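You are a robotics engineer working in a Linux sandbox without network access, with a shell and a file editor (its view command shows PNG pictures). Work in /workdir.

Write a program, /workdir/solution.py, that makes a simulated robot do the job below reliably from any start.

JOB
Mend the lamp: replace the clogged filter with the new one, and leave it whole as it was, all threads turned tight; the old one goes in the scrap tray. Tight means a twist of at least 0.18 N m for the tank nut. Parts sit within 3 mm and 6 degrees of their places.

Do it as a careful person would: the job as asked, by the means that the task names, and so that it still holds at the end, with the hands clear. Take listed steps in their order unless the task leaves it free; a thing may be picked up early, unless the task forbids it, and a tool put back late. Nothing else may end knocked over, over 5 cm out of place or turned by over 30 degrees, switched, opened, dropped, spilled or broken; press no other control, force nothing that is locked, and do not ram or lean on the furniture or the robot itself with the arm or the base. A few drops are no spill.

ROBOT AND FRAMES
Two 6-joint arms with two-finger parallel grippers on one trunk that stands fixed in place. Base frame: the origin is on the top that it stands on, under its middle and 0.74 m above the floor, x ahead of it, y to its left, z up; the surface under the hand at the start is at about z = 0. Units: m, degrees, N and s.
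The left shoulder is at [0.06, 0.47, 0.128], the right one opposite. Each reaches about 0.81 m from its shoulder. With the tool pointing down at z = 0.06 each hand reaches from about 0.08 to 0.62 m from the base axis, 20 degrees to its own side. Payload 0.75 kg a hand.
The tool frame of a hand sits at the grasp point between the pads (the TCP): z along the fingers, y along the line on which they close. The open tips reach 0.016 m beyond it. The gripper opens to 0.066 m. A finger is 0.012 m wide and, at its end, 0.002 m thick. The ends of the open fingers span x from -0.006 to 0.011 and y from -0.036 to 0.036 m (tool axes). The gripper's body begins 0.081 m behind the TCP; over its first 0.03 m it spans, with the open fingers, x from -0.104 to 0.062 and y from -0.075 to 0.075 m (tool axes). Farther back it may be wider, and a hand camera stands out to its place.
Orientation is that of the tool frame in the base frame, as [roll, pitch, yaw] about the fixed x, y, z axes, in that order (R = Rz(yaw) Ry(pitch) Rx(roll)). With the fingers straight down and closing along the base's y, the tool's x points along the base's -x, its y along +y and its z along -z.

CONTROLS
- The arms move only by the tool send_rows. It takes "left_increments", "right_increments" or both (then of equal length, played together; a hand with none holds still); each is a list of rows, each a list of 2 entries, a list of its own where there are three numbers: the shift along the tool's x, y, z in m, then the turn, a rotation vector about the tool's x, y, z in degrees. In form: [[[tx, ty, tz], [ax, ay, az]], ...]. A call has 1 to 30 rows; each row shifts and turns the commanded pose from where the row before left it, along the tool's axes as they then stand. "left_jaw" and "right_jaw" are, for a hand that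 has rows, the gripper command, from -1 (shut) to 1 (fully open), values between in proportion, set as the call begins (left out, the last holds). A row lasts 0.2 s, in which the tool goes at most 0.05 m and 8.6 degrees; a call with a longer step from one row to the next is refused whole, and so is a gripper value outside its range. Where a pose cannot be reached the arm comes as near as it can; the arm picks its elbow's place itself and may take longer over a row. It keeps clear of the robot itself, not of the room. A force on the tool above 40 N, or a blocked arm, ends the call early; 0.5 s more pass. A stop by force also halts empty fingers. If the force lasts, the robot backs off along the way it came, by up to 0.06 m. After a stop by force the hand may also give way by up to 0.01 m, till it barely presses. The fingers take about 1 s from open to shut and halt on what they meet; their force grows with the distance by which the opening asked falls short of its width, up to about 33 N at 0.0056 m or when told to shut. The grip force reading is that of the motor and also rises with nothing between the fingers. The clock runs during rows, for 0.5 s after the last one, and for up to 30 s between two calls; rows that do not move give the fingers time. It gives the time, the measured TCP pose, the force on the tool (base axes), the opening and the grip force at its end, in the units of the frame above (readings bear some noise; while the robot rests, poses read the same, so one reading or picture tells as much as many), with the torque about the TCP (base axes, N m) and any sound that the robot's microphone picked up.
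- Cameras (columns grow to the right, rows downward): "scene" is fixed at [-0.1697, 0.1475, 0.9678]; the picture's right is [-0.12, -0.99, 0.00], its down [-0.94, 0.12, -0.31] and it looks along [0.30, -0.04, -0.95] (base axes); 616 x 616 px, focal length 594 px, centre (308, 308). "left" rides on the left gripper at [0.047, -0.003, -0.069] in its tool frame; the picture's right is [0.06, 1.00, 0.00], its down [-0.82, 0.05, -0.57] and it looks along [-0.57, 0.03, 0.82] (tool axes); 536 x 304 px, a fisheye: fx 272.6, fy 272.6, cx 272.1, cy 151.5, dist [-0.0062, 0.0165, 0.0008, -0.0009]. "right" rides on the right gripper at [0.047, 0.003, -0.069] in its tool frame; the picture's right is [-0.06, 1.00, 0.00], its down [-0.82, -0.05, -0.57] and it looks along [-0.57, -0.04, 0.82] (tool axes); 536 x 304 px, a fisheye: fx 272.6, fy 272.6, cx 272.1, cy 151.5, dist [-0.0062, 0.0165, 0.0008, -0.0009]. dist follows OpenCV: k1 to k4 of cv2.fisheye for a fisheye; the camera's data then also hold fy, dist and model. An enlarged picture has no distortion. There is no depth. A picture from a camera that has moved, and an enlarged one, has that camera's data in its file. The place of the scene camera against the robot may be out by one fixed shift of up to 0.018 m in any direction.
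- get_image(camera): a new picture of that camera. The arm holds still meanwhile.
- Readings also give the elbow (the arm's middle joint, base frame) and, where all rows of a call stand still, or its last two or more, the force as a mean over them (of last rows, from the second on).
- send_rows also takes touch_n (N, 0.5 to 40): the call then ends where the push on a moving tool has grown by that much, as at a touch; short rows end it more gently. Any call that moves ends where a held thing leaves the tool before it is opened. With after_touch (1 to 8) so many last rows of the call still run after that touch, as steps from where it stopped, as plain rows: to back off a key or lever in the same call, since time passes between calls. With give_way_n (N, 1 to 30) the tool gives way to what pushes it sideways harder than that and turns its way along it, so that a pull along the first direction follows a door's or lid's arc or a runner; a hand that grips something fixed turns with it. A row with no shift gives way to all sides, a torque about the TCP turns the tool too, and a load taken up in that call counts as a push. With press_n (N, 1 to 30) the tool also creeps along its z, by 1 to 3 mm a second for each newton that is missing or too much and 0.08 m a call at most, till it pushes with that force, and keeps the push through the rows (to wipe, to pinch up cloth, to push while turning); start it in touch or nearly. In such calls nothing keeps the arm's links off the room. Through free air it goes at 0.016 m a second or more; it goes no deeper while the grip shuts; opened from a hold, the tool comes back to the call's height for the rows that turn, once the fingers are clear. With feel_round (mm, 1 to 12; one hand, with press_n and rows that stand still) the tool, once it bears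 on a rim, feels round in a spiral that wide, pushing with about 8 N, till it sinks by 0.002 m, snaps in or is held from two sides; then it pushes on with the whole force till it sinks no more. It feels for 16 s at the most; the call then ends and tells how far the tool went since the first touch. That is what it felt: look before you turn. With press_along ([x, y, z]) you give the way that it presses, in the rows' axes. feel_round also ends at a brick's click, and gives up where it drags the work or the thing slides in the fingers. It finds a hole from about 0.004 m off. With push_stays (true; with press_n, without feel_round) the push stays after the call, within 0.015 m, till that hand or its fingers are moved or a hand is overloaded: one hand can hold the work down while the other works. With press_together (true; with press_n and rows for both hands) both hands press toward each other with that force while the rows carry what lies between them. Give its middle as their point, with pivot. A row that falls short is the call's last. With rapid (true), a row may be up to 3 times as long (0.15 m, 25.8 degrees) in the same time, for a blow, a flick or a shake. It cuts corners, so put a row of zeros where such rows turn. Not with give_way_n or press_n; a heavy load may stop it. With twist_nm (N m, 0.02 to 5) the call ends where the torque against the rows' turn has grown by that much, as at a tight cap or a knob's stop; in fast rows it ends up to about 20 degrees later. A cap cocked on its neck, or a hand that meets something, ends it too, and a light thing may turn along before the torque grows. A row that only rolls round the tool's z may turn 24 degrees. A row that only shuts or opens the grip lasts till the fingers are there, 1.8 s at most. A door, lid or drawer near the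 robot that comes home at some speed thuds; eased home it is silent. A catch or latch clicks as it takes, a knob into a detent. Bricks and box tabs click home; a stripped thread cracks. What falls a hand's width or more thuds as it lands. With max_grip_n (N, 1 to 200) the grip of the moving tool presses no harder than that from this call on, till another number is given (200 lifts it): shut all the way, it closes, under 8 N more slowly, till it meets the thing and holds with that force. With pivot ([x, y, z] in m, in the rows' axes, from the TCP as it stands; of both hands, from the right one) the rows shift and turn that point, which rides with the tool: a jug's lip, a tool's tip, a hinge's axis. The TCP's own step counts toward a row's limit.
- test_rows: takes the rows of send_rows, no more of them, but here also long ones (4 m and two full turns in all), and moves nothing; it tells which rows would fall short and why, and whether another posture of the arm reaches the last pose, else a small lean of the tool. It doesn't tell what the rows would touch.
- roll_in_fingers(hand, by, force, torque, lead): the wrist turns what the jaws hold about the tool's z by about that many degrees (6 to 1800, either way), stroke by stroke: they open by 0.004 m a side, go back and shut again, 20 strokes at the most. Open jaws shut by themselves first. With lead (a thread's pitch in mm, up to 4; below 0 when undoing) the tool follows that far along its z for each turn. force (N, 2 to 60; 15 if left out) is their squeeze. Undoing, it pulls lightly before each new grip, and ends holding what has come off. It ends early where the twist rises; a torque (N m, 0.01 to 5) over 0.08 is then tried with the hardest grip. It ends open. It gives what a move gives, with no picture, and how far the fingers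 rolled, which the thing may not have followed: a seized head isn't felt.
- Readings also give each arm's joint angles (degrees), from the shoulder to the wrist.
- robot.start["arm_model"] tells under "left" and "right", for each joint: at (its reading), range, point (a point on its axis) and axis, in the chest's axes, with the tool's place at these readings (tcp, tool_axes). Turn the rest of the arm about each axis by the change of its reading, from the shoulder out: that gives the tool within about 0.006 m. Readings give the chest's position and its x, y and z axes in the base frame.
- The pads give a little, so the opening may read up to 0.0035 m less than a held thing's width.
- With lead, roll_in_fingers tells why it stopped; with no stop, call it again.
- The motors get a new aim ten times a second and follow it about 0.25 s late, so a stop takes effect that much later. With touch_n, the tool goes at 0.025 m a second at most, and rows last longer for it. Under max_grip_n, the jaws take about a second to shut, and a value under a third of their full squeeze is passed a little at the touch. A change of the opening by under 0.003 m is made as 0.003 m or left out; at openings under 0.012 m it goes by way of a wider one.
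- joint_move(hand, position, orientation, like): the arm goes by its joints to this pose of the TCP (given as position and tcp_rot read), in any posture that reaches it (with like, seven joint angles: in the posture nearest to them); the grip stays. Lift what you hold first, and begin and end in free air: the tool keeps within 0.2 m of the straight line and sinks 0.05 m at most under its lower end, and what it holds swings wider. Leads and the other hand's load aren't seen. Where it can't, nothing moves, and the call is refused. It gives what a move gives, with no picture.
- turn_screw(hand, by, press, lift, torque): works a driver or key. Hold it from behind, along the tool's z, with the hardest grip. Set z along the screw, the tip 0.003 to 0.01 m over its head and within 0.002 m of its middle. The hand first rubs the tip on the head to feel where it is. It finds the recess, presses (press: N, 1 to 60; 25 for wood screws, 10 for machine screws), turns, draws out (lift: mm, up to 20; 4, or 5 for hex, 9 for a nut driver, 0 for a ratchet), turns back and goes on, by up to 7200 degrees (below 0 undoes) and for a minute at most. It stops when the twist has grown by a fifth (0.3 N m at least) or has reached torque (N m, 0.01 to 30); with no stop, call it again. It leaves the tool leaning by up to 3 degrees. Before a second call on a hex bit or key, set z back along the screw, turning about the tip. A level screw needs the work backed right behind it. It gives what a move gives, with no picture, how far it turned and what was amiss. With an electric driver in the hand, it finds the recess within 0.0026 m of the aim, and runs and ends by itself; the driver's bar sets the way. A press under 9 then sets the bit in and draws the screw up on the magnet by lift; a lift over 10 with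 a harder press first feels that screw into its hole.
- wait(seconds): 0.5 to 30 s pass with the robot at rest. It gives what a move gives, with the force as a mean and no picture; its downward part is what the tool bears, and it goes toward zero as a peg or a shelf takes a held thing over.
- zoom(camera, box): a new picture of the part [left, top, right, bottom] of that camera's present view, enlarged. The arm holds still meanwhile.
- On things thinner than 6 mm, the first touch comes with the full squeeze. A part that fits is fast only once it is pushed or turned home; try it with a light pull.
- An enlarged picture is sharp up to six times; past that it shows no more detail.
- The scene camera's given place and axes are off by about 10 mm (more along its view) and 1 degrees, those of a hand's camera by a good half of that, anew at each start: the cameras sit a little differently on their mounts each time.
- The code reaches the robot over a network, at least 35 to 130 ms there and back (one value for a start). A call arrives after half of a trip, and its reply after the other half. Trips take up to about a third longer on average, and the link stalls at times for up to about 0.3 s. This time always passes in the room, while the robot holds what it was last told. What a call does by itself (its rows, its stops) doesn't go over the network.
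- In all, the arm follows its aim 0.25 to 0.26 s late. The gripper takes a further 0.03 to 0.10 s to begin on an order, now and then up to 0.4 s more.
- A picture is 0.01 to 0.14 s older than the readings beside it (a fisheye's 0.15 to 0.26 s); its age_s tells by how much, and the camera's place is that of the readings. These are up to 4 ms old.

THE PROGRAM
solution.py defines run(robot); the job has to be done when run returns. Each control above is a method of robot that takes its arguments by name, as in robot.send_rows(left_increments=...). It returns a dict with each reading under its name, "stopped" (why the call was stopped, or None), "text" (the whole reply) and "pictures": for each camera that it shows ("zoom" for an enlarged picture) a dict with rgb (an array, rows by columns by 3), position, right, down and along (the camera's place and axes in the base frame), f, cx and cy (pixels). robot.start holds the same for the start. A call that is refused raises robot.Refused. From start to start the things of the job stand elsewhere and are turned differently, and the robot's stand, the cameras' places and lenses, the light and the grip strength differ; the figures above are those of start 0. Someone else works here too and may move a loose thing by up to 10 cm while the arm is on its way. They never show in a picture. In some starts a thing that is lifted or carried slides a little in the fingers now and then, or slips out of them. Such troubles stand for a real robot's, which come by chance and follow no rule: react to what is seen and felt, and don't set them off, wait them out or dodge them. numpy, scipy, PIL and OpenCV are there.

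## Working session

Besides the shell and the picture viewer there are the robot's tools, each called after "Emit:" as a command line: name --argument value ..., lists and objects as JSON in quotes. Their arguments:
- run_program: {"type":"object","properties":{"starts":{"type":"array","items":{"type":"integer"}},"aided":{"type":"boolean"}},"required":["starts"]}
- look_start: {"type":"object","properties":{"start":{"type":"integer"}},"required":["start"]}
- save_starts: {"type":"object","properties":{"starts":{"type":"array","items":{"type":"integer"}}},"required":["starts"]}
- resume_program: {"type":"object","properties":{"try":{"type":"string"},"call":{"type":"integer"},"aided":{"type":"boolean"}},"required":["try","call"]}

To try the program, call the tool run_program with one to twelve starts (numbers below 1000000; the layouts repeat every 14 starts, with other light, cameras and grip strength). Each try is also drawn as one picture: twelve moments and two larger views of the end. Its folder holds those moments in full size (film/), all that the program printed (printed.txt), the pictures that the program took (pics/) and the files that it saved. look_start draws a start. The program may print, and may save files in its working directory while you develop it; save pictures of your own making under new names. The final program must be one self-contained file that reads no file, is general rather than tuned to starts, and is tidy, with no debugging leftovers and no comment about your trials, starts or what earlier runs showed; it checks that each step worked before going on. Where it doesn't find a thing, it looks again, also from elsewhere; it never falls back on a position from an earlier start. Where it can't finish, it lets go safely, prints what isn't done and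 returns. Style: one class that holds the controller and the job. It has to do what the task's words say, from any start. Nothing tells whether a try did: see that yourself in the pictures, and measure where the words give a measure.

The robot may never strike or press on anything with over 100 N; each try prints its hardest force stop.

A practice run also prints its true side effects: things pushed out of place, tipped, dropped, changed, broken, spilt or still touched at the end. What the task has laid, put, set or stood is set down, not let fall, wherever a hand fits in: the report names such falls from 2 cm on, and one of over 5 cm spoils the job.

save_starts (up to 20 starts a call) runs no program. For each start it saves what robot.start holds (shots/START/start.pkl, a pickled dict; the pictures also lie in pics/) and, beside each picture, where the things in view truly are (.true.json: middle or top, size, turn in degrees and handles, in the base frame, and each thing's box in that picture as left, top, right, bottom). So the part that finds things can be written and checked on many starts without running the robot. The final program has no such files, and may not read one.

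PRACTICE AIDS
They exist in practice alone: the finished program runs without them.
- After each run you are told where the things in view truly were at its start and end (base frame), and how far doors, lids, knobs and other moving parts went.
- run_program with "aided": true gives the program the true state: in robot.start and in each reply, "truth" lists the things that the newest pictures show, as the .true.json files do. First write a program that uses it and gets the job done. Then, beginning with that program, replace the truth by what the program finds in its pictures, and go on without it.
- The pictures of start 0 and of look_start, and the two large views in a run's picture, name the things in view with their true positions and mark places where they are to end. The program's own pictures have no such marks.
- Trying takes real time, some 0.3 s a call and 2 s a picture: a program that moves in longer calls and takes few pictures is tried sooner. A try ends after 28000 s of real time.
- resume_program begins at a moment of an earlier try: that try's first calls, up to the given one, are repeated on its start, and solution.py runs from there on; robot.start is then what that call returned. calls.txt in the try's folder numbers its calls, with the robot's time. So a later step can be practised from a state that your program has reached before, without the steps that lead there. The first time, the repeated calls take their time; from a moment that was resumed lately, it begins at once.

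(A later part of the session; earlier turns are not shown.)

```bash
cd /workdir && sed -n 1,520p mend.py
```

```text
"""Mend the carbide lamp: take it apart, swap its filter and put it together again.

Every part is a solid of revolution whose outline is fitted to enlarged pictures.  The arms are
soft, so each fine move is steered by what the hand cameras see: the working hand's own camera
gives the part's place between the fingers, and the other hand watches the rod from the side.
"""
from types import SimpleNamespace

import cv2
import numpy as np
from scipy.spatial.transform import Rotation

UP = np.array([0.0, 0.0, 1.0])
SIDE = {"left": 1, "right": -1}
OTHER = {"left": "right", "right": "left"}
JOINTS = [0, 1, 3, 4, 5, 6]
FULL_OPENING = 0.066
TABLE = (-0.12, 0.48, -0.42, 0.42)  # the stretch that is searched: x from, x to, y from, y to
CELL = 0.002
BOARD_TOP = 0.010
TRAY_SIZE = np.array([0.13, 0.10])
TRAY_FLOOR = 0.004
TRAY_RIM = 0.022
CLEAR = 0.145  # fingertips and what they carry cross the table above this height

# Poses of the left hand for looking round (position, yaw, pitch); the right one mirrors them.
LOOKOUTS = {
    "middle": ((0.12, 0.25, 0.24), 90, 18),
    "board": ((0.05, 0.22, 0.24), 180, -25),
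    "ahead": ((0.14, 0.22, 0.24), 180, 15),
    "below": ((0.12, 0.24, 0.24), 180, -5),
    "beside": ((0.12, 0.27, 0.24), 90, -20),
}


def profile(*corners):
    """Rows of radius, height and whether that rim shows as an edge; given in mm."""
    return np.array([(c[0] / 1000, c[1] / 1000, len(c) == 2) for c in corners], float)


POT = profile((41, 0), (41, 2.8), (35, 7), (35, 16, 0), (35.8, 17.4), (35, 18.9), (35, 30, 0),
              (35.8, 31.5), (35, 33), (35, 40), (32.5, 40), (32.5, 46.5), (31, 48), (4, 48),
              (4, 126.8, 0), (2.8, 128))
TANK = profile((36, 0), (36, 8), (35.5, 9), (35.5, 33), (36.1, 34), (35.5, 35), (35.5, 50),
               (32.9, 55), (15, 60), (15, 77), (14, 78), (4.5, 78))
NUT = profile((13.2, 0), (14, 0.8), (14, 13.2), (13.2, 14), (5.2, 14))
CUP = profile((22.5, 0), (22.5, 15), (21.5, 16.6), (4.5, 16.6))
FILTER = profile((17.8, 0), (19, 1.1), (19, 20.9), (17.8, 22), (5.7, 22))
ROD_TOP = POT[-1, 1]
REFLECTOR = profile((8.6, 0, 0), (19.3, 5.25, 0), (25.1, 10.5))
REFLECTOR_AT = (0.036, 0.0311)  # out from the tank's axis, and above its base


def part(shape, colour, seat, spread, width, tips, force, entry):
    """seat: height of its base on the lamp; spread: radius of the room it takes; width and force:
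    of the grip; tips and entry: how far above its base the fingertips end and its bore begins."""
    return SimpleNamespace(shape=shape, height=shape[-1, 1], colour=colour, seat=seat, spread=spread,
                           width=width, tips=tips, force=force, entry=entry)


PARTS = {
    "nut": part(NUT, "copper", 0.118, 0.014, 0.028, 0.0055, 200, 0.0),
    "tank": part(TANK, "brass", 0.040, 0.052, 0.030, 0.064, 200, 0.033),
    "cup": part(CUP, "steel", 0.056, 0.023, 0.045, 0.004, 12, 0.014),
    "old filter": part(FILTER, "dark", 0.048, 0.019, 0.038, 0.007, 5, 0.0),
    "new filter": part(FILTER, "white", 0.048, 0.019, 0.038, 0.007, 5, 0.0),
}
REVERSIBLE = ("nut", "old filter", "new filter")  # these are the same either way up

# The silhouette of a finger in the tool frame, from its inner face outward: the outer edge,
# the end and the inner edge.
FINGER = np.array([(13.2, 12.4, -8.8), (8.05, 1.47, 16.2), (8.05, 0.12, 16.2), (-1.67, 0.0, 16.0),
                   (-14.8, 3.8, -19.0)]) / 1000
TIP = 0.016

# Points on the outside of a hand, in the tool frame: fingers, their links, camera and body.
HULL = np.array([(x, y, z) for xs, half, z in (((-0.006, 0.011), 0.038, TIP), ((-0.018, 0.018), 0.055, -0.03),
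                                               ((0.035, 0.07), 0.02, -0.06),
                                               ((-0.104, -0.05, 0, 0.062), 0.075, -0.081))
                 for x in xs for y in np.linspace(-half, half, 5)])
TRUNK_RADIUS = 0.03
SHOULDER_RADIUS = 0.075
FRONT = 0.29  # the hands stay behind this x where they have the choice

STROKE = (120, 240)  # the yaws between which a hand turns the nut
THREAD = 0.008  # the nut comes free this far above its seat
TIGHT = 0.24  # the least twist (N m) that is accepted, with a margin for the reading's noise
SLANT = 38  # how far (degrees) a hand can lean with its fingertips near the table
ATTEMPTS = 6


class Setback(Exception):
    """A step went wrong in a way that another attempt may mend."""


# ---------------------------------------------------------------------------------- geometry

def unit(v):
    return v / (np.linalg.norm(v, axis=-1, keepdims=True) + 1e-15)


def rot(vector):
    return Rotation.from_rotvec(vector).as_matrix()


def rotvec(matrix):
    return Rotation.from_matrix(matrix).as_rotvec()


def swing(a, b):
    """The shortest rotation that takes direction a to direction b."""
    normal = np.cross(a, b)
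    return rot(unit(normal) * np.arctan2(np.linalg.norm(normal), a @ b))


def angle(a, b):
    return np.degrees(np.arctan2(np.linalg.norm(np.cross(a, b)), a @ b))


def wrap(degrees):
    return (degrees + 180) % 360 - 180


def pointing_down(yaw, pitch=0.0):
    """Tool axes with the fingers down and x heading to yaw; pitch swings them away from x."""
    x = np.array([np.cos(np.radians(yaw)), np.sin(np.radians(yaw)), 0.0])
    return np.column_stack([x, np.cross(-UP, x), -UP]) @ rot([0, -np.radians(pitch), 0])


def yaw_of(axes):
    """The heading of the tool's x, in degrees from 0 to 360."""
    return np.degrees(np.arctan2(axes[0, 1], -axes[1, 1])) % 360


def solid(shape, base, axis=UP, squash=np.eye(3), score=0.0):
    """A solid of revolution that stands on the point base; squash is its deformation in a grip."""
    return SimpleNamespace(shape=shape, base=np.array(base, float), axis=np.array(axis, float),
                           squash=squash, score=score)


def moved(body, base, axis=None, score=0.0):
    return solid(body.shape, base, body.axis if axis is None else axis, body.squash, score)


def frame_of(body):
    """The map from the solid's own coordinates to the base axes."""
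    return body.squash @ swing(UP, body.axis)


def along(body, height):
    return body.base + body.axis * height


def middle_of(body):
    return along(body, body.shape[-1, 1] / 2)


def lies(body):
    return angle(body.axis, UP) > 55


def flipped(body):
    return moved(body, along(body, body.shape[-1, 1]), -body.axis, body.score)


def lowest(body):
    """The height of the solid's lowest point."""
    return body.base[2] + np.min(body.shape[:, 1] * body.axis[2] - body.shape[:, 0] * np.linalg.norm(body.axis[:2]))


def resting(shape, place, tilt=0.0, heading=0.0):
    """A solid that leans so far towards this heading, with its middle over a place on the ground."""
    body = solid(shape, place, rot(UP * np.radians(heading)) @ rot([0, np.radians(tilt), 0]) @ UP)
    return moved(body, 2 * body.base - np.r_[middle_of(body)[:2], lowest(body)])


def stack(heights, without=None):
    """The shape of the pot with parts on its rod, given by name with their heights, lowest first."""
    shape = POT[:-2]
    for name, height in heights.items():
        if name != without:
            piece = PARTS[name].shape + [0, height, 0]
            below = POT[:10] if name == "tank" else shape[shape[:, 1] <= height + 1e-9]
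            if below[-1, 1] < height - 1e-9:
                below = np.vstack([below, (below[-1, 0], height, 0)])
            shape = np.vstack([below, piece])
    return shape if shape[-1, 1] > POT[-2, 1] else np.vstack([shape, (POT[-2, 0], shape[-1, 1], 0), POT[-2:]])


def arm_chain(model, chest):
    """The six moving joints of an arm, from the robot's own model."""
    return SimpleNamespace(
        rest=np.radians(np.array(model["at"])[JOINTS]),
        points=np.array(model["point"])[JOINTS] + chest,
        axes=unit(np.array(model["axis"], float)[JOINTS]),
        limits=np.radians(np.array(model["range"])[JOINTS]),
        tcp=np.array(model["tcp"]) + chest,
        tool=Rotation.from_matrix(np.array(model["tool_axes"]).T).as_matrix())


def forward(chain, q):
    """Tool position, tool axes and Jacobian at joint angles q."""
    turn, shift, axes, points = np.eye(3), np.zeros(3), [], []
    for point, axis, step in zip(chain.points, chain.axes, rot(chain.axes * (q - chain.rest)[:, None])):
        axes.append(turn @ axis)
        points.append(turn @ point + shift)
        shift = shift + turn @ (point - step @ point)
        turn = turn @ step
    tcp, axes = turn @ chain.tcp + shift, np.array(axes)
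    return tcp, turn @ chain.tool, np.vstack([np.cross(axes, tcp - np.array(points)).T, axes.T])


def inverse(chain, position, axes, q):
    """Joint angles near q that give this tool pose, or None where there are none."""
    for _ in range(40):
        at, turn, jacobian = forward(chain, q)
        error = np.r_[position - at, rotvec(axes @ turn.T)]
        if np.abs(error).max() < 1e-6:
            return q
        step = np.linalg.solve(jacobian.T @ jacobian + 1e-6 * np.eye(6), jacobian.T @ error)
        q = q + step * min(1, 0.3 / np.abs(step).max())
    return None


def joint_lag(chain, q, direction):
    """How far each joint rests from its command after moving in the given direction."""
    tcp, axes, _ = forward(chain, q)
    extra = np.linalg.norm((tcp - 0.2 * axes[:, 2] - chain.points[1])[:2]) - 0.26
    rising = [-0.15, -0.25 + 1.75 * extra, -0.15, -0.15, -0.15, -0.2]
    falling = [0.15, 1.6 + 4.5 * extra, 0.4, 0.15, 0.25, 0.2]
    return np.radians(np.where(direction > 0, rising, falling))


def rows_between(start, goal):
    """Rows for send_rows that lead from one pose to another."""
    (p0, axes), (p1, end) = start, goal
    turn = rotvec(axes.T @ end)
    count = int(max(np.linalg.norm(p1 - p0) / 0.045, np.degrees(np.linalg.norm(turn)) / 8)) + 1
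    rows = []
    for _ in range(count):
        rows.append([(axes.T @ (p1 - p0) / count).tolist(), np.degrees(turn / count).tolist()])
        axes = axes @ rot(turn / count)
    return rows


# ------------------------------------------------------------------------------------ vision

def make_view(picture):
    """A picture with its camera; the square root of the levels evens out the grain."""
    rgb = np.asarray(picture["rgb"])
    axes = np.array([picture["right"], picture["down"], picture["along"]], float)
    return SimpleNamespace(
        rgb=rgb, image=np.sqrt(rgb.astype(np.float32) + 6), eye=np.array(picture["position"], float),
        axes=Rotation.from_matrix(axes).as_matrix(), focal=picture["f"],
        centre=np.array([picture["cx"], picture["cy"]]) - 0.5,
        dist=picture["dist"] if picture.get("model") == "fisheye" else None,
        free=np.ones(rgb.shape[:2], np.uint8), responses={})


def project(view, points):
    local = (points - view.eye) @ view.axes.T
    if view.dist is None:
        return view.centre + view.focal * local[..., :2] / np.maximum(local[..., 2:], 1e-4)
    radius = np.hypot(local[..., 0], local[..., 1]) + 1e-12
    theta = np.arctan2(radius, local[..., 2])
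    bent = theta * np.polyval(np.r_[view.dist[::-1], 1], np.minimum(theta, 1.5) ** 2)
    return view.centre + view.focal * (bent / radius)[..., None] * local[..., :2]


def sample(image, pixels):
    """The image's values at pixels of any array shape; zero outside."""
    flat = np.clip(pixels.reshape(-1, 2), -99, 9999).astype(np.float32)
    grid = np.concatenate([flat, np.zeros((-len(flat) % 1024, 2), np.float32)]).reshape(-1, 1024, 2)
    values = cv2.remap(image, grid, None, cv2.INTER_LINEAR)
    return values.reshape(grid.size // 2, -1)[:len(flat)].reshape(pixels.shape[:-1] + (-1,))


def in_sight(view, points):
    return sample(view.free, project(view, points))[..., 0] > 0


def normals(view, points, tangents):
    """Pixels of points on curves, and the curves' normals in the picture."""
    pixels = project(view, points)
    ahead = unit(project(view, points + 1e-4 * tangents) - pixels)
    return pixels, np.c_[-ahead[:, 1], ahead[:, 0]]


def hides(body, eye, points):
    """Which of the points the body hides from the eye."""
    frame = np.linalg.inv(frame_of(body)).T
    steps = np.r_[0.0006, 0.001, np.arange(0.0015, 0.012, 0.001), np.arange(0.012, 0.16, 0.003)]
    ray = (points[:, None] + unit(eye - points)[:, None] * steps[:, None] - body.base) @ frame
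    heights = body.shape[:, 1] + np.arange(len(body.shape)) * 1e-8
    wall = np.interp(ray[..., 2], heights, body.shape[:, 0], 0, 0)
    return (np.hypot(ray[..., 0], ray[..., 1]) < wall - 2e-5).any(1)


def outline(body, eye, spacing, others=()):
    """Points and tangents of the body's rims and silhouette as seen from the eye."""
    frame = frame_of(body)
    local = np.linalg.solve(frame, eye - body.base)
    points, tangents = [], []
    for radius, height, shows in body.shape:
        if shows:
            count = int(np.clip(2 * np.pi * radius / spacing, 12, 160))
            phi = (np.arange(count) + 0.5) * 2 * np.pi / count
            points.append(np.c_[radius * np.cos(phi), radius * np.sin(phi), np.full(count, height)])
            tangents.append(np.c_[-np.sin(phi), np.cos(phi), np.zeros(count)])
    distance, bearing = np.hypot(local[0], local[1]) + 1e-9, np.arctan2(local[1], local[0])
    for (r0, z0, _), (r1, z1, _) in zip(body.shape, body.shape[1:]):
        cosine = (r0 + (r1 - r0) / max(z1 - z0, 1e-9) * (local[2] - z0)) / distance
        if z1 - z0 < 0.002 or abs(cosine) >= 1:
            continue
        seen = (z1 - z0) * np.sqrt(1 - cosine ** 2) * distance / np.linalg.norm(local - z0 * UP)
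        count = int(max(2, 1.5 * seen / spacing))
        for phi in (bearing + np.arccos(cosine), bearing - np.arccos(cosine)):
            out = np.array([np.cos(phi), np.sin(phi), 0])
            low, high = r0 * out + z0 * UP, r1 * out + z1 * UP
            points.append(low + ((np.arange(count) + 0.5) / count)[:, None] * (high - low))
            tangents.append(np.tile(unit(high - low), (count, 1)))
    points, tangents = np.vstack(points) @ frame.T + body.base, np.vstack(tangents) @ frame.T
    for cover in (body, *others):
        keep = ~hides(cover, eye, points)
        points, tangents = points[keep], tangents[keep]
    return points, tangents


def peak(values, index):
    """The offset from index of a parabola's top through each row's neighbouring values."""
    rows = np.arange(len(values))
    left, top, right = (values[rows, index + k] for k in (-1, 0, 1))
    return np.clip(0.5 * (left - right) / np.minimum(left - 2 * top + right, -1e-9), -0.5, 0.5)


def find_edges(view, pixels, across, reach):
    """The distance from each pixel to the best edge within reach, and how clear that edge is."""
    steps = np.arange(-reach - 4, reach + 5)
    sideways = np.c_[across[:, 1], -across[:, 0]][:, None, None] * np.arange(-2, 3)[:, None]
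    scan = np.clip(pixels[:, None, None] + across[:, None, None] * steps[:, None, None] + sideways,
                   0, np.array(view.free.shape[::-1]) - 1)
    level = sample(view.image, scan).mean(2)
    slope = np.linalg.norm(2 * (level[:, 3:-1] - level[:, 1:-3]) + level[:, 4:] - level[:, :-4], axis=2) / 8
    inner, steps = slope[:, 1:-1], steps[3:-3]
    crest = (inner >= slope[:, :-2]) & (inner >= slope[:, 2:])
    best = np.argmax(crest * np.sqrt(inner) * np.exp(-0.5 * (steps / (0.6 * reach)) ** 2), 1)
    strength = inner[np.arange(len(best)), best] / max(np.percentile(slope, 30), 1e-3)
    return steps[best] + peak(slope, best + 1), np.clip((strength - 2.5) / 3, 0, 1)


def fit(view, guess, spread, others=(), reaches=(14, 9, 6, 4, 3, 2, 2)):
    """Move the solid onto the picture's edges.  spread: how far the guess may be off sideways,
    in height (m) and in tilt (degrees).  The score is the share of the outline that was met."""
    prior = 1 / np.array([spread[0], spread[0], spread[1], *np.radians([spread[2]] * 2)]) ** 2
    body = guess
    for reach in reaches:
        spacing = 6 * np.linalg.norm(view.eye - along(body, body.shape[:, 1].mean())) / view.focal
        points, tangents = outline(body, view.eye, spacing, others)
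        keep = in_sight(view, points) if len(points) else []
        if np.sum(keep) < 25:
            return moved(guess, guess.base)
        points, tilts = points[keep], swing(UP, body.axis)[:, :2]
        pixels, across = normals(view, points, tangents[keep])
        offset, clarity = find_edges(view, pixels, across, reach)
        shifts = np.stack([((project(view, points + 1e-5 * e) - pixels) * across).sum(1) / 1e-5
                           for e in np.eye(3)], 1)
        jacobian = np.c_[shifts, np.cross(points - body.base, shifts) @ tilts]
        pull = prior * np.r_[guess.base - body.base, np.cross(body.axis, guess.axis) @ tilts]
        step = np.zeros(5)
        for scale in (reach, reach / 2, reach / 3, reach / 3):
            weight = clarity / (1 + ((offset - jacobian @ step) / scale) ** 2) ** 2 / 4
            information = jacobian.T @ (jacobian * weight[:, None]) + np.diag(prior)
            step = np.linalg.solve(information, jacobian.T @ (weight * offset) + pull)
        score = np.mean(clarity * np.exp(-0.5 * (offset - jacobian @ step) ** 2))
        body = moved(body, body.base + step[:3], rot(tilts @ step[3:]) @ body.axis, float(score))
    return body


def edge_directions(view, blur):
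    """Each pixel's edge direction as a doubled angle, of length near one on a clear edge."""
    if blur not in view.responses:
        smooth = cv2.GaussianBlur(view.image, (0, 0), blur)
        gx, gy = cv2.Sobel(smooth, -1, 1, 0) / 8, cv2.Sobel(smooth, -1, 0, 1) / 8
        xx, yy, xy = (gx * gx).sum(2), (gy * gy).sum(2), (gx * gy).sum(2)
        weight = view.free / (xx + yy + (0.35 / blur) ** 2)
        view.responses[blur] = np.dstack([(xx - yy) * weight, 2 * xy * weight]).astype(np.float32)
    return view.responses[blur]


def match(view, points, tangents, shifts, blur):
    """How well curves agree with the picture's edges under each of the shifts."""
    if not len(points):
        return np.zeros(len(shifts))
    pick = np.linspace(0, len(points) - 1, min(120, len(points))).astype(int)
    _, n = normals(view, points[pick], tangents[pick])
    doubled = np.c_[n[:, 0] ** 2 - n[:, 1] ** 2, 2 * n[:, 0] * n[:, 1]]
    seen = sample(edge_directions(view, blur), project(view, points[pick] + shifts[:, None]))
    return (seen * doubled).sum(2).mean(1)


def locate(view, guess, spread, others=()):
    """Search around the guess, then fit from the best few places."""
    middle = along(guess, guess.shape[:, 1].mean())
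    pixel = np.linalg.norm(middle - view.eye) / view.focal
    span = 2 * spread[0]
    step = max(span / 16, 2 * pixel)
    grid = np.arange(-np.ceil(span / step), np.ceil(span / step) + 1) * step
    depths = np.arange(-2, 3) * spread[1] * 0.8 if spread[1] > 0.003 else [0]
    shifts = np.array([(x, y, z) for z in depths for x in grid for y in grid])
    shifts = shifts @ swing(UP, unit(view.eye - middle)).T
    agreement = match(view, *outline(guess, view.eye, 0.002, others), shifts,
                      round(max(1.0, 0.5 * step / pixel), 1))
    fits = []
    for _ in range(3):
        shift = shifts[np.argmax(agreement)]
        fits.append(fit(view, moved(guess, guess.base + shift), spread, others))
        agreement[np.linalg.norm(shifts - shift, axis=1) < 2.5 * step] = -1
    return max(fits, key=lambda body: body.score)


def locate_loose(view, guess, spread):
    """Locate a solid that may stand, lean or lie; standing is preferred."""
    middle, ground = middle_of(guess), lowest(guess)

    def attempt(tilt, heading):
        body = resting(guess.shape, (0, 0, ground), tilt, heading)
        seen = view.eye + (middle - view.eye) * (middle_of(body) - view.eye)[2] / (middle - view.eye)[2]
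        return locate(view, moved(body, body.base + np.r_[seen[:2], 0]), (*spread, 15 if tilt else 1))

    fits = [attempt(0, 0)]
    if angle(guess.axis, UP) > 3:
        fits.append(locate(view, guess, (*spread, 10 if lies(guess) else 4)))
    if max(body.score for body in fits) < 0.5:
        fits += [attempt(tilt, heading) for tilt, step in ((22, 60), (90, 30)) for heading in range(0, 360, step)]
    return max(fits, key=lambda body: body.score - 0.008 * min(angle(body.axis, UP), 10))


def finger_corners(opening, side):
    return (FINGER + [0, opening / 2, 0]) * [1, side, 1]


def finger_edges(opening):
    """Points and tangents on the silhouettes of both fingers, in the tool frame."""
    points, tangents = [], []
    for side in (1, -1):
        corners = finger_corners(opening, side)
        for start, end, count in zip(corners, corners[1:], (14, 2, 6, 14)):
            points.append(np.linspace(start, end, count + 2)[1:-1])
            tangents.append(np.tile(unit(end - start) * side, (count, 1)))
    return np.vstack(points), np.vstack(tangents)


def mask_fingers(view, opening, position, axes):
    """Mark what the camera's own fingers cover, and the picture's border, as not free."""
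    for side in (1, -1):
        c = finger_corners(opening, side)
        ring = [c[1] + 2.6 * (c[0] - c[1]), c[1], c[2], c[3], c[3] + 2.4 * (c[4] - c[3]),
                np.array([-0.02, side * (opening / 2 + 0.09), -0.068])]
        edge = np.vstack([np.linspace(a, b, 12) for a, b in zip(ring, ring[1:] + ring[:1])])
        pixels = np.clip(project(view, position + edge @ axes.T), -20000, 20000)
        cv2.fillPoly(view.free, [np.round(pixels).astype(np.int32)], 0)
    margin = 2 * int(2 + view.focal / 300) + 1
    view.free = cv2.erode(view.free, np.ones((margin, margin), np.uint8), borderValue=0)


def fit_mount(views, openings):
    """Correct the views' common camera pose, given in the tool frame, so that the fingers'
    silhouettes meet their model.  Returns the share of the silhouettes that was met."""
    models = [finger_edges(opening) for opening in openings]
    shades = [np.minimum(view.image.mean(2), 8) for view in views]
    grid = np.arange(-0.022, 0.0221, 0.001)
    shifts = np.array([(x, y, z) for x in grid for y in grid for z in grid[1::3]])
    agreement = 0
    for view, shade, (points, tangents) in zip(views, shades, models):
        smooth = cv2.GaussianBlur(shade, (0, 0), 3)
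        slope = np.dstack([cv2.Sobel(smooth, -1, 1, 0), cv2.Sobel(smooth, -1, 0, 1)])
        seen = sample(slope, project(view, points[::2] - shifts[:, None]))
        agreement = agreement + (seen * normals(view, points[::2], tangents[::2])[1]).sum((1, 2))
    eye, axes = views[0].eye + shifts[np.argmax(agreement)], views[0].axes
    prior, turned = 1 / np.r_[[0.01] * 3, np.radians([0.5] * 3)] ** 2, np.zeros(3)
    for reach in (12, 8, 5, 3, 3):
        rows, offsets, clear = [], [], []
        for view, shade, (points, tangents) in zip(views, shades, models):
            view.eye, view.axes = eye, axes
            pixels, across = normals(view, points, tangents)
            steps = np.arange(-reach - 2, reach + 3)
            level = sample(shade, pixels[:, None] + across[:, None] * steps[:, None])[..., 0]
            rise = level[:, 2:] - level[:, :-2]
            best = np.argmax(rise[:, 1:-1], 1) + 1
            inside = level.min(1) > 0
            moves = np.stack([((project(view, points - 1e-5 * e) - pixels) * across).sum(1) / 1e-5
                              for e in np.eye(3)], 1)
            rows.append(np.c_[moves, np.cross(points - eye, moves)][inside])
            offsets.append((steps[best + 1] + peak(rise, best))[inside])
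            clear.append((rise[:, 1:-1].max(1) > 0.8)[inside])
        jacobian, offset, clear = np.vstack(rows), np.concatenate(offsets), np.concatenate(clear)
        step = np.zeros(6)
        for scale in (reach, reach / 2, reach / 4):
            weight = clear / (1 + ((offset - jacobian @ step) / scale) ** 2) ** 2
            step = np.linalg.solve(jacobian.T @ (jacobian * weight[:, None]) + np.diag(prior),
                                   jacobian.T @ (weight * offset) - prior * np.r_[0, 0, 0, turned])
        eye, axes, turned = eye + step[:3], axes @ rot(step[3:]).T, turned + step[3:]
    for view in views:
        view.eye, view.axes = eye, axes
    return np.mean(clear & (np.abs(offset - jacobian @ step) < 1.5))


def coloured(rgb, colour):
    """Which pixels may belong to a thing of this colour."""
    r, g, b = np.moveaxis(rgb.astype(np.float32) + 4, -1, 0)
    low, high = np.minimum(np.minimum(r, g), b), np.maximum(np.maximum(r, g), b)
    return {"brass": (r > 1.35 * b) & (g > 1.18 * b),
            "copper": (r > 1.25 * g) & (g > 1.12 * b),
            "white": (low > 70) & (high < 1.55 * low),
            "steel": (low > 25) & (r < 1.38 * g),
            "dark": (high < 110) & (r < 1.5 * g) & (high < 2.2 * low),
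            "red": (r > 1.42 * g) & (r - g > 1.7 * (g - b))}[colour]


def skin(body, eye):
```

```bash
cd /workdir && sed -n 520,1130p mend.py
```

```text
def skin(body, eye):
    """Points spread over the surface of the body that faces the eye."""
    lengths = np.linalg.norm(np.diff(body.shape[:, :2], axis=0), axis=1)
    area = np.r_[0, np.cumsum(lengths * (body.shape[1:, 0] + body.shape[:-1, 0]))]
    share, phi = np.linspace(0.02, 0.98, 120) * area[-1], np.arange(120) * 2.4
    radius, height = (np.interp(share, area, body.shape[:, k]) for k in (0, 1))
    points = np.c_[radius * np.cos(phi), radius * np.sin(phi), height] @ frame_of(body).T + body.base
    return points[~hides(body, eye, points)]


def colour_share(view, body, colour):
    points = skin(body, view.eye)
    points = points[in_sight(view, points)]
    return coloured(sample(view.rgb, project(view, points)), colour).mean() if len(points) else 0.0


def sweep(view, templates, colour, count, allowed):
    """The allowed places on the table that look most like one of these solids, given at the origin."""
    grid = np.arange(-10, 10) * 0.003
    shifts = np.array([(x, y, 0) for x in grid for y in grid])
    tint = (coloured(view.rgb, colour) * view.free).astype(np.float32)
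    candidates = []
    for corner in table_grid(BOARD_TOP / 2)[15::30, 15::30].reshape(-1, 3):
        for body in (moved(template, template.base + corner) for template in templates):
            near = np.linalg.norm(corner - view.eye) < view.focal * 0.0021
            if near and in_sight(view, middle_of(body) + shifts[::7]).any():
                share = sample(tint, project(view, skin(body, view.eye)[::2] + shifts[:, None])).mean((1, 2))
                agreement = share * match(view, *outline(body, view.eye, 0.004), shifts, 1.0)
                candidates += [moved(body, body.base + shifts[k], score=agreement[k])
                               for k in np.argsort(agreement)[-12:] if agreement[k] > 0.1]
    found = []
    for body in sorted(candidates, key=lambda candidate: -candidate.score):
        gaps = [np.linalg.norm(middle_of(body) - middle_of(other)) for other in found]
        if len(found) < count and min(gaps, default=1) > 1.2 * body.shape[:, 0].max() and allowed(body):
            found.append(body)
    return found


def reflector(tank, heading):
    out = swing(UP, tank.axis) @ rot(UP * np.radians(heading))[:, 0]
    return solid(REFLECTOR, along(tank, REFLECTOR_AT[1]) + out * REFLECTOR_AT[0], out)


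def heading_in(view, tank):
    """Which way the tank's reflector faces (degrees), and how well it is seen."""
    headings, scores = np.arange(0, 360, 2), []
    for heading in headings:
        points, tangents = outline(reflector(tank, heading), view.eye, 0.002, [tank])
        keep = in_sight(view, points) if len(points) else np.zeros(0, bool)
        scores.append(match(view, points[keep], tangents[keep], np.zeros((1, 3)), 1.5)[0] * keep.sum() / 80)
    best = np.argmax(scores)
    return headings[best] + 2 * peak(np.roll(scores, 1 - best)[None], np.array([1]))[0], scores[best]


def table_grid(height):
    x, y = np.meshgrid(np.arange(TABLE[0], TABLE[1], CELL), np.arange(TABLE[2], TABLE[3], CELL), indexing="ij")
    return np.dstack([x, y, np.full(x.shape, height)])


def patches(view, colour, height):
    """The connected patches of a colour on the table's grid, the largest first."""
    pixels = project(view, table_grid(height))
    tint = coloured(cv2.GaussianBlur(view.rgb, (0, 0), 1), colour) * view.free
    cells = cv2.morphologyEx(sample(tint, pixels)[..., 0], cv2.MORPH_OPEN, np.ones((3, 3), np.uint8))
    count, labels, stats, _ = cv2.connectedComponentsWithStats(cells, connectivity=4)
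    return [labels == k for k in sorted(range(1, count), key=lambda k: -stats[k, 4]) if stats[k, 4] > 300]


def tray_in(view, floor):
    """The middle of the scrap tray and the heading of its long side, or None."""
    for patch in patches(view, "red", floor + TRAY_RIM):
        points = table_grid(0)[patch][:, :2].astype(np.float32)
        corners = cv2.boxPoints(cv2.minAreaRect(points))
        short, long = sorted(np.diff(corners[:3], axis=0), key=np.linalg.norm)
        sides = np.array([np.linalg.norm(long), np.linalg.norm(short)])
        if np.all(np.abs(sides / TRAY_SIZE - 1.03) < 0.2) and len(points) * CELL ** 2 > 0.55 * sides.prod():
            return SimpleNamespace(middle=np.r_[corners.mean(0), floor + TRAY_FLOOR], long=np.r_[unit(long), 0])
    return None

# ----------------------------------------------------------------------------------- the job

class LampMender:
    """The controller of both arms and the job that they do."""

    def __init__(self, robot):
        self.robot = robot
        self.state = dict(robot.start)
        chest = np.array(self.state["chest position"])
        self.chain = {hand: arm_chain(self.state["arm_model"][hand], chest) for hand in SIDE}
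        self.lean = {hand: np.zeros(3) for hand in SIDE}
        self.command = {hand: self.joints(hand) for hand in SIDE}
        self.settled = True
        self.lens, self.mount = {}, {}
        for hand in SIDE:
            view = self.lens[hand] = make_view(self.state["pictures"][hand])
            position, axes = self.pose(hand)
            self.mount[hand] = (view.eye - position) @ axes, view.axes @ axes
        self.on_rod = {name: PARTS[name].seat for name in ("old filter", "cup", "tank", "nut")}
        self.lamp = None
        self.loose = {}
        self.let_go = {}
        self.spots = {}
        self.tray = None
        self.as_found, self.tank_turn = {}, 0.0
        self.drag = [0.05]
        self.rest = self.misfit = self.doubt = None
        self.held = {hand: None for hand in SIDE}
        self.stand = {hand: np.zeros(3) for hand in SIDE}

    # ---- readings and motion

    def call(self, control, **arguments):
        reply = getattr(self.robot, control)(**arguments)
        self.state.update(reply)
        for hand, load in self.held.items():
            if load and self.opening(hand) < load.width - 0.006:
                self.let_go[load.name], self.held[hand] = (hand, self.in_hand(hand)), None
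                raise Setback(f"the {load.name} slipped out of the fingers")
        return reply

    def read_pose(self, hand):
        angles = self.state[f"{hand}_tcp_rot"]
        return (np.array(self.state[f"{hand}_position"]),
                Rotation.from_euler("xyz", angles, degrees=True).as_matrix())

    def arm_plane(self, hand, position):
        """The turn about the vertical from straight ahead to where the arm points."""
        out = position - self.chain[hand].points[0]
        return rot(UP * np.arctan2(out[1], out[0]))

    def levelling(self, hand, position):
        """The turn from the tool's axes as they are read to its true ones."""
        return rot(self.arm_plane(hand, position) @ self.lean[hand])

    def pose(self, hand):
        position, axes = self.read_pose(hand)
        return position, self.levelling(hand, position) @ axes

    def opening(self, hand):
        return self.state[f"{hand}_grip_width"]

    def joints(self, hand):
        """The joint angles that agree with the tool pose as it is read."""
        read = np.radians(np.array(self.state[f"{hand}_joint angles"])[JOINTS])
        exact = inverse(self.chain[hand], *self.read_pose(hand), read)
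        return read if exact is None else exact

    def send(self, hand, rows, **options):
        """Play rows; returns why they were stopped, or None."""
        self.settled = False
        for first in range(0, len(rows), 30):
            reply = self.call("send_rows", **{f"{hand}_increments": rows[first:first + 30]}, **options)
            if reply["stopped"]:
                return reply["stopped"]
        return None

    def play(self, hand, commands, **options):
        """Lead the commanded pose through these joint angles."""
        poses = [forward(self.chain[hand], q)[:2] for q in [self.command[hand], *commands]]
        self.command[hand] = commands[-1].copy()
        return self.send(hand, [row for a, b in zip(poses, poses[1:]) for row in rows_between(a, b)], **options)

    def path(self, hand, position, axes, stride=0.025):
        """Joint angles along the straight way to a pose, or None where it is out of reach."""
        chain, (start, start_axes) = self.chain[hand], self.read_pose(hand)
        turn = rotvec(start_axes.T @ self.levelling(hand, position).T @ axes)
        count = int(max(np.linalg.norm(position - start) / stride, np.degrees(np.linalg.norm(turn)) / 7)) + 1
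        path = [self.joints(hand)]
        for share in np.arange(1, count + 1) / count:
            q = inverse(chain, start + (position - start) * share, start_axes @ rot(turn * share), path[-1])
            if q is None or (q < chain.limits[:, 0]).any() or (q > chain.limits[:, 1]).any():
                return None
            path.append(q)
        return path

    def follow(self, hand, path, **options):
        """Move along joint angles, with each command set ahead by the joint's friction."""
        chain, aim, commands = self.chain[hand], self.command[hand].copy(), []
        reached, direction = path[0], np.zeros(6)
        for q in path[1:]:
            moves = np.abs(q - reached) > np.radians([0.04, 0.12, 0.06, 0.03, 0.03, 0.15])
            lag = joint_lag(chain, q, q - reached)
            if len(path) > 2 and moves[1] and abs(reached[1] - lag[1] - aim[1]) > np.radians(0.7):
                commands.append(np.r_[aim[0], reached[1] - lag[1], aim[2:]])
            direction = np.where(moves, np.sign(q - reached), direction)
            aim, reached = np.where(moves, q - lag, aim), np.where(moves, q, reached)
            commands.append(aim)
        stopped = self.play(hand, commands, **options)
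        now = self.joints(hand)
        if stopped:
            at = self.read_pose(hand)[0]
            self.command[hand] = min(commands, key=lambda q: np.linalg.norm(forward(chain, q)[0] - at)).copy()
            return stopped
        held = np.clip(aim, now - joint_lag(chain, now, -np.ones(6)), now - joint_lag(chain, now, np.ones(6)))
        slid = (np.abs(now - path[0]) > np.radians(0.3)) & (direction != 0)
        self.command[hand] = aim + 0.75 * (np.where(slid, now - joint_lag(chain, now, direction), held) - aim)
        return None

    def reaches(self, hand, position, axes):
        """Whether the hand gets to a pose from where it is, with a little to spare."""
        out = unit(position - self.chain[hand].points[1])
        return self.path(hand, position + 0.012 * out, axes, 0.06) is not None

    def clearance(self, hand, position, axes, ignore=None):
        """How far the hand at this pose stays from the robot, the lamp and the loose parts."""
        points = position + HULL @ axes.T
        things = [(np.zeros(3), TRUNK_RADIUS, 1.0)]
        things += [(chain.points[0], SHOULDER_RADIUS, 0.2) for chain in self.chain.values()]
        if ignore != "lamp":
            things += [(self.stand[hand], POT[0, 0], 0.07),
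                       (self.stand[hand], 0.05 if "tank" in self.on_rod else 0.02, ROD_TOP)]
        things += [(body.base, PARTS[name].spread, body.base[2] + PARTS[name].height)
                   for name, body in self.loose.items() if name != ignore]
        gaps = [np.where(points[:, 2] < top + 0.012, np.linalg.norm((points - base)[:, :2], axis=1) - radius, 1)
                for base, radius, top in things]
        return min(np.min(gaps), np.min(np.where(points[:, 1] < 0.08, FRONT - points[:, 0], 1)))

    def glide(self, hand, position, axes=None, stride=0.025, **options):
        path = self.path(hand, np.array(position, float), self.pose(hand)[1] if axes is None else axes, stride)
        if path is None:
            raise Setback(f"the {hand} hand cannot reach {np.round(position, 2)}")
        return self.follow(hand, path, **options)

    def move(self, hand, position, axes=None, stride=0.025):
        """A straight move that nothing is expected to stop."""
        stopped = self.glide(hand, position, axes, stride)
        if stopped:
            raise Setback(f"the {hand} arm was stopped: {stopped}")

    def miss(self, hand, position, axes):
        """How far the tool is from a pose: sideways and in height (m), and in turn (degrees)."""
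        at, turn = self.pose(hand)
        return (np.linalg.norm((position - at)[:2]), abs(position[2] - at[2]),
                np.degrees(np.linalg.norm(rotvec(turn.T @ axes))))

    def nudge(self, hand, position, axes, play):
        """One correction towards a pose, by the finest joints that can make it well enough.
        The height may stay off by play, since the shoulder's friction makes small steps coarse."""
        (at, turn), q = self.pose(hand), self.joints(hand)
        slack = np.r_[0.0002, 0.0002, play, np.radians([1.1, 1.1, 1.1])]
        error = np.r_[position - at, rotvec(axes @ turn.T)] / slack
        jacobian = forward(self.chain[hand], q)[2] / slack[:, None]
        if np.linalg.norm(position - at) < 0.008:
            for joints in ([3, 4, 5], [2, 3, 4, 5], [0, 2, 3, 4, 5]):
                step = np.zeros(6)
                step[joints] = np.linalg.lstsq(jacobian[:, joints], error, rcond=None)[0]
                if np.abs(error - jacobian @ step).max() < 1 and np.abs(step).max() < 0.1:
                    self.follow(hand, [q, q + step])
                    return
        self.move(hand, position, axes, 0.006)

    def sink(self, hand, depth, **options):
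        """Lower the tool by the shoulder alone, which at the rod's height does not lead it astray."""
        q = self.joints(hand)
        step = np.eye(6)[1] * -depth / forward(self.chain[hand], q)[2][2, 1]
        self.follow(hand, list(np.linspace(q, q + step, int(depth / 0.003) + 3)), **options)

    def safe_height(self, hand):
        """The height of the tool at which hand and load clear the lamp."""
        load = self.held[hand]
        return CLEAR + TIP + (PARTS[load.name].tips + 0.02 * lies(self.in_hand(hand)) if load else 0)

    def stretch(self, hand, position, axes, stride):
        """Move to a place on the way; where the arm is too short for it, the tool leans outward."""
        hinge = unit(np.cross(position - self.chain[hand].points[0], UP))
        for lean in (0, 4, 8, 15):
            leaning = rot(hinge * np.radians(lean)) @ axes
            if self.path(hand, position, leaning, 0.06):
                break
        self.move(hand, position, leaning, stride)

    def rise_clear(self, hand):
        position, axes = self.pose(hand)
        if position[2] < self.safe_height(hand):
            self.stretch(hand, np.r_[position[:2], self.safe_height(hand) + 0.002], axes, 0.012)

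    def travel(self, hand, position, axes):
        """Go to a pose by way of the safe height."""
        position, (at, turn), height = np.array(position, float), self.pose(hand), self.safe_height(hand)
        if np.linalg.norm((position - at)[:2]) > 0.03 or angle(turn[:, 2], axes[:, 2]) > 45:
            if at[2] < height - 0.004:
                self.stretch(hand, np.r_[at[:2], height], turn, 0.025)
< truncated lines 283-312 >
...r _ in range(6):
            missing = newtons - self.state[f"{hand}_force"][2]
            if missing < 2:
                break
            down = -np.sign(forward(self.chain[hand], self.joints(hand))[2][2, 1:3])
            command = self.command[hand].copy()
            command[1:3] += min(missing / 22, 0.45) * np.radians([0.9, 1.3]) * down
            self.play(hand, [command])
        return relaxed

    def twist(self, hand):
        """The torque with which the wrist turns clockwise."""
        return -np.array(self.state[f"{hand}_torque"]) @ self.read_pose(hand)[1][:, 2]

    def ease_off(self, hand, relaxed):
        """End the push and the wrist's twist."""
        command = self.command[hand].copy()
        command[1:3], command[5] = relaxed, self.joints(hand)[5]
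        self.play(hand, [command])

    def set_jaw(self, hand, opening, force=200):
        jaw = float(np.clip(2 * opening / FULL_OPENING - 1, -1, 1))
        self.send(hand, [[[0, 0, 0], [0, 0, 0]]], **{f"{hand}_jaw": jaw}, max_grip_n=force)

    # ---- looking

    def snap(self, camera, box=None):
        """A picture, or the enlarged box, taken once the arms are at rest."""
        if not self.settled:
            self.call("wait", seconds=0.5)
            self.settled = True
        if box is None:
            view = make_view(self.call("get_image", camera=camera)["pictures"][camera])
        else:
            view = make_view(self.call("zoom", camera=camera, box=box)["pictures"]["zoom"])
        if camera in SIDE:
            self.put_on_hand(view, camera)
            mask_fingers(view, self.opening(camera), *self.pose(camera))
        return view

    def put_on_hand(self, view, hand):
        (position, axes), (eye, turn) = self.pose(hand), self.mount[hand]
        view.eye, view.axes = position + axes @ eye, turn @ axes.T

    def look_at(self, hand, bodies, margin):
        """An enlarged picture of these solids and of the margin (m) around them."""
        lens = self.lens[hand]
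        self.put_on_hand(lens, hand)
        size = np.array(lens.free.shape[::-1])
        points = np.vstack([outline(body, lens.eye, 0.006)[0] for body in bodies])
        pixels = np.clip(project(lens, points), 0, size)
        spare = lens.focal * margin / np.linalg.norm(points - lens.eye, axis=1).mean()
        half = int(np.clip(np.ptp(pixels, axis=0).max() / 2 + spare, 40, size[1] / 2))
        u, v = np.clip((pixels.min(0) + pixels.max(0)) / 2, half, size - half).astype(int).tolist()
        return self.snap(hand, [u - half, v - half, u + half, v + half])

    def calibrate(self, hand):
        """Find where the hand's camera really sits from the look of its own fingers."""
        views, openings = [], []
        width, height = self.lens[hand].free.shape[::-1]
        for opening in (0.02, 0.045, FULL_OPENING):
            self.set_jaw(hand, opening)
            views.append(self.snap(hand, [width // 2 - 130, 10, width // 2 + 130, 270]))
            views[-1].eye, views[-1].axes = self.mount[hand]
            openings.append(self.opening(hand))
        met = fit_mount(views, openings)
        if met > 0.7:
            self.mount[hand] = views[0].eye, views[0].axes
        return met

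    # ---- finding things

    def go_lookout(self, hand, name):
        position, yaw, pitch = LOOKOUTS[name]
        self.travel(hand, np.array(position) * [1, SIDE[hand], 1], pointing_down(yaw * SIDE[hand], pitch))

    def withdraw(self, hand):
        """Take the hand out of the other one's way."""
        position, axes = self.pose(hand)
        if position[1] * SIDE[hand] < 0.2 or position[2] < 0.2:
            self.go_lookout(hand, "below")

    def plausible(self, body):
        """Whether a thing can be there: on the table, and not in the robot's stand or behind the front."""
        middle = middle_of(body)
        feet = [(np.zeros(3), 0.06)] + [(chain.points[0], SHOULDER_RADIUS + 0.02) for chain in self.chain.values()]
        return (abs(lowest(body)) < 0.05 and (middle[0] < FRONT + 0.02 or middle[1] > 0.08)
                and all(np.linalg.norm((middle - foot)[:2]) > radius for foot, radius in feet))

    def recognise(self, hand, name, guess, spread):
        """The lamp or a loose part as the hand's camera sees it near the guess, or None.  The
        colour has to agree, unless the thing clearly stands there."""
        view = self.look_at(hand, [guess], 2 * spread[0] + 0.006)
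        if name in PARTS:
            body = locate_loose(view, guess, spread)
        else:
            body = locate(view, guess, (*spread, 4))
            body = max(body, locate(view, moved(guess, body.base), (*spread, 4)), key=lambda found: found.score)
        fits = body.score > (0.35 if name in ("lamp", "tank") else 0.42) and self.plausible(body)
        clearly = body.score > 0.6 and not lies(body)
        return body if fits and (clearly or colour_share(view, body, self.colour(name)) > 0.3) else None

    def colour(self, name):
        return PARTS[name].colour if name in PARTS else "brass"

    def scan(self, hand, name):
        """What looks like the lamp or a loose part in all that the hand's camera shows, the best first."""
        shape = PARTS[name].shape if name in PARTS else stack(self.on_rod)
        taken = [middle_of(body) for other, body in self.loose.items() if other != name]
        attitudes = [[(0, 0)]]
        if name in PARTS:
            taken.append(self.stand[hand])
            attitudes.append([(90, heading) for heading in range(0, 360 if name == "tank" else 180, 20)])
        view, found = self.snap(hand), []
        for group in attitudes:
            templates = [resting(shape, np.zeros(3), *attitude) for attitude in group]
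            for guess in sweep(view, templates, self.colour(name), 4, self.plausible):
                if all(np.linalg.norm((middle_of(guess) - place)[:2]) > 0.03 for place in taken):
                    body = self.recognise(hand, name, guess, (0.006, 0.015))
                    if body and body.score > 0.5 and not lies(body):
                        return [body]
                    found += [body] if body else []
        return sorted(found, key=lambda body: -body.score)

    def search(self, first_hand, name):
        """Yield the sightings of a thing from one lookout after the other, each with the hand that saw it."""
        for lookout in sorted(LOOKOUTS, key=lambda other: other != ("board" if name in PARTS else "middle")):
            for hand in (first_hand, OTHER[first_hand]):
                self.withdraw(OTHER[hand])
                self.go_lookout(hand, lookout)
                for body in self.scan(hand, name):
                    yield body, hand

    def get_ready(self, hand):
        """Rise clear of the table's things, and calibrate the hand's camera."""
        position, axes = self.pose(hand)
        for height in (0.31, 0.295, 0.28):
            if position[2] < height and self.path(hand, np.r_[position[:2], height], axes):
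                self.move(hand, np.r_[position[:2], height])
                break
        self.move(hand, (0.16, 0.24 * SIDE[hand], 0.29), pointing_down(180))
        for lookout in ("below", "ahead", "middle", "board"):
            self.go_lookout(hand, lookout)
            if self.calibrate(hand) > 0.7:
                return
        raise Setback(f"the {hand} camera does not show its fingers clearly")

    def level(self, hand, lamp):
        """Learn the tool's true attitude from the standing lamp; returns where that then stands."""
        position = self.pose(hand)[0]
        turn = swing(lamp.axis, UP)
        self.lean[hand] = self.lean[hand] + self.arm_plane(hand, position).T @ rotvec(turn)
        return position + turn @ (lamp.base - position)

    def place_lamp(self, hand, lamp):
        """Note where a hand has seen the lamp.  The arms read places differently, so each keeps its own."""
        shift = (lamp.base - self.stand[hand]) * [1, 1, 0]
        self.lamp, self.stand = lamp, {side: base + shift for side, base in self.stand.items()}

    def hover(self, hand, point):
        """Bring the hand over a point, or as near to it as the arm reaches."""
        axes, home = pointing_down(180), (0.14, 0.2 * SIDE[hand])
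        for place in np.linspace(point[:2] - (0.012, 0), home, 24):
            position = np.r_[place, CLEAR + 0.035]
            if self.reaches(hand, position, axes) and self.clearance(hand, position, axes) > -0.04:
                break
        self.travel(hand, position, axes)

    def see_lamp(self, hand):
        """The lamp as the hand's camera shows it near its known place, or None.  A part that has
        left the fingers may or may not be on it."""
        for heights in [self.on_rod] + [{**self.on_rod, name: PARTS[name].seat} for name in self.let_go]:
            lamp = self.recognise(hand, "lamp", solid(stack(heights), self.stand[hand]), (0.012, 0.008))
            if lamp:
                return lamp
        return None

    def find_lamp(self, hand):
        """Bring the hand over the lamp, wherever that stands now, and measure it."""
        known, sightings = self.stand[hand], self.search(hand, "lamp")
        while True:
            self.withdraw(OTHER[hand])
            self.hover(hand, self.stand[hand])
            lamp = self.see_lamp(hand)
            if lamp:
                self.place_lamp(hand, lamp)
                if np.linalg.norm(self.stand[hand] - known) > 0.025:
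                    self.as_found.clear()  # someone has given the lamp a new place
                return lamp
            self.place_lamp(hand, self.next_lamp(sightings)[0])

    def next_lamp(self, sightings):
        for sighting in sightings:
            return sighting
        raise Setback("the lamp is not to be seen")

    def guesses(self, hand, name):
        """Yield where a loose part may be: at its known place, in sight from there, or elsewhere."""
        if name in self.loose:
            yield self.loose[name]
            yield from self.scan(hand, name)
        for body, _ in self.search(hand, name):
            yield body

    def inspect(self, hand, name, guess):
        self.withdraw(OTHER[hand])
        self.hover(hand, middle_of(guess))
        body = self.recognise(hand, name, guess, (0.01, 0.008))
        return body if body and -0.012 < lowest(body) - self.stand[hand][2] < 0.025 else None

    def find_part(self, hand, name):
        """Bring the hand over a loose part, wherever that is now, and measure it.  Many things look
        a little like a lying part, so a faint one counts only where nothing better is found."""
        best = None
        for guess in self.guesses(hand, name):
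            body = self.inspect(hand, name, guess)
            if body and (not lies(body) or body.score > 0.58):
                break
            if body and (not best or body.score > best.score):
                best = body
        else:
            body = best and self.inspect(hand, name, best)
        if not body:
            raise Setback(f"the {name} is not to be seen")
        self.loose[name] = body
        return body

    def survey(self):
        for hand in SIDE:
            self.get_ready(hand)
        for hand in SIDE:
            lamp, seer = self.next_lamp(self.search(hand, "lamp"))
            self.stand[hand] = self.level(seer, lamp)
        self.stand = {hand: self.level(hand, self.find_lamp(hand)) for hand in SIDE}

    # ---- taking hold

    def seated(self, name):
        """Where a part sits on the lamp."""
        return solid(PARTS[name].shape, along(self.lamp, self.on_rod.get(name, PARTS[name].seat)), self.lamp.axis)

    def track(self, hand, name, body):
        """Measure again, from close by, a part that was just seen."""
        if name not in self.on_rod:
            view = self.look_at(hand, [body], 0.008)
            body = locate_loose(view, body, (0.003, 0.004))
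            return body
        nut = name == "nut"
        lamp = solid(stack(self.on_rod, "nut"), self.lamp.base, self.lamp.axis)
        view = self.look_at(hand, [lamp, body], 0.006)
        rise = (body.base - self.lamp.base) @ self.lamp.axis
        lamp = locate(view, lamp, (0.003, 0.003, 1.5), [body] * nut)
        body = fit(view, moved(body, along(lamp, rise), lamp.axis), (0.001, 0.001, 0.3), reaches=(8, 5, 3, 2, 2))
        if lamp.score > 0.3:
            self.place_lamp(hand, lamp)
            if nut and body.score > 0.3:
                self.on_rod[name] = (body.base - lamp.base) @ lamp.axis
        return body

    def grip_pose(self, name, body, yaw, slant=0.0, above=0.0):
        """The tool pose that takes a part.  The nut has to be on the axis that the wrist rolls
        about, and a lying part is taken from the side of its top, so that it can be stood up."""
        if lies(body):
            heading = np.degrees(np.arctan2(body.axis[1], body.axis[0]))
            facing = abs(wrap(heading - yaw)) < 90
            axes = pointing_down(heading, SLANT) if facing else pointing_down(heading + 180, -SLANT)
            return along(body, PARTS[name].height - 0.008) - axes[:, 2] * (TIP - 0.006 + above), axes
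        axes = swing(UP, body.axis) @ pointing_down(yaw, slant)
        tips = along(body, PARTS[name].tips + 0.008 * np.sin(np.radians(abs(slant))))
        return tips - axes @ (0 if name == "nut" else 0.002, 0, TIP + above), axes

    def home_in(self, hand, name, body, yaw, slant=0.0, above=0.0):
        """Steer the open hand by its camera until it stands as asked; returns the part."""
        tolerance = 0.003 if above else 0.0008 if name in self.on_rod else 0.0012
        play = max(tolerance, 0.0018)
        for _ in range(7):
            before, body = body, self.track(hand, name, body)
            if before.axis @ body.axis < 0 and name in REVERSIBLE:
                body = flipped(body)
            if body.score < 0.3 or angle(before.axis, body.axis) > 35:
                raise Setback(f"the {name} is not where it was")
            goal = self.grip_pose(name, body, yaw, slant, above)
            if np.all(np.array(self.miss(hand, *goal)) < (tolerance, play, 1000 * play)):
                break
            self.nudge(hand, *goal, play)
        if max(self.miss(hand, *goal)[:2]) > 0.003 + tolerance:
            raise Setback(f"the {hand} hand does not get to the {name}")
        return body

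    def reach_for(self, hand, name, body, yaw, slant=0.0):
        """Bring the open fingers round a part; returns the part as it is then seen."""
        piece = PARTS[name]
        self.set_jaw(hand, min(piece.width + 0.018, FULL_OPENING))
        above = 0.010 + (piece.width / 2 if lies(body) else piece.height - piece.tips)
        self.travel(hand, *self.grip_pose(name, body, yaw, slant, above + 0.003))
        body = self.home_in(hand, name, body, yaw, slant, above)
        self.move(hand, *self.grip_pose(name, body, yaw, slant, 0.001), stride=0.012)
        return self.home_in(hand, name, body, yaw, slant)

    def in_hand(self, hand):
```

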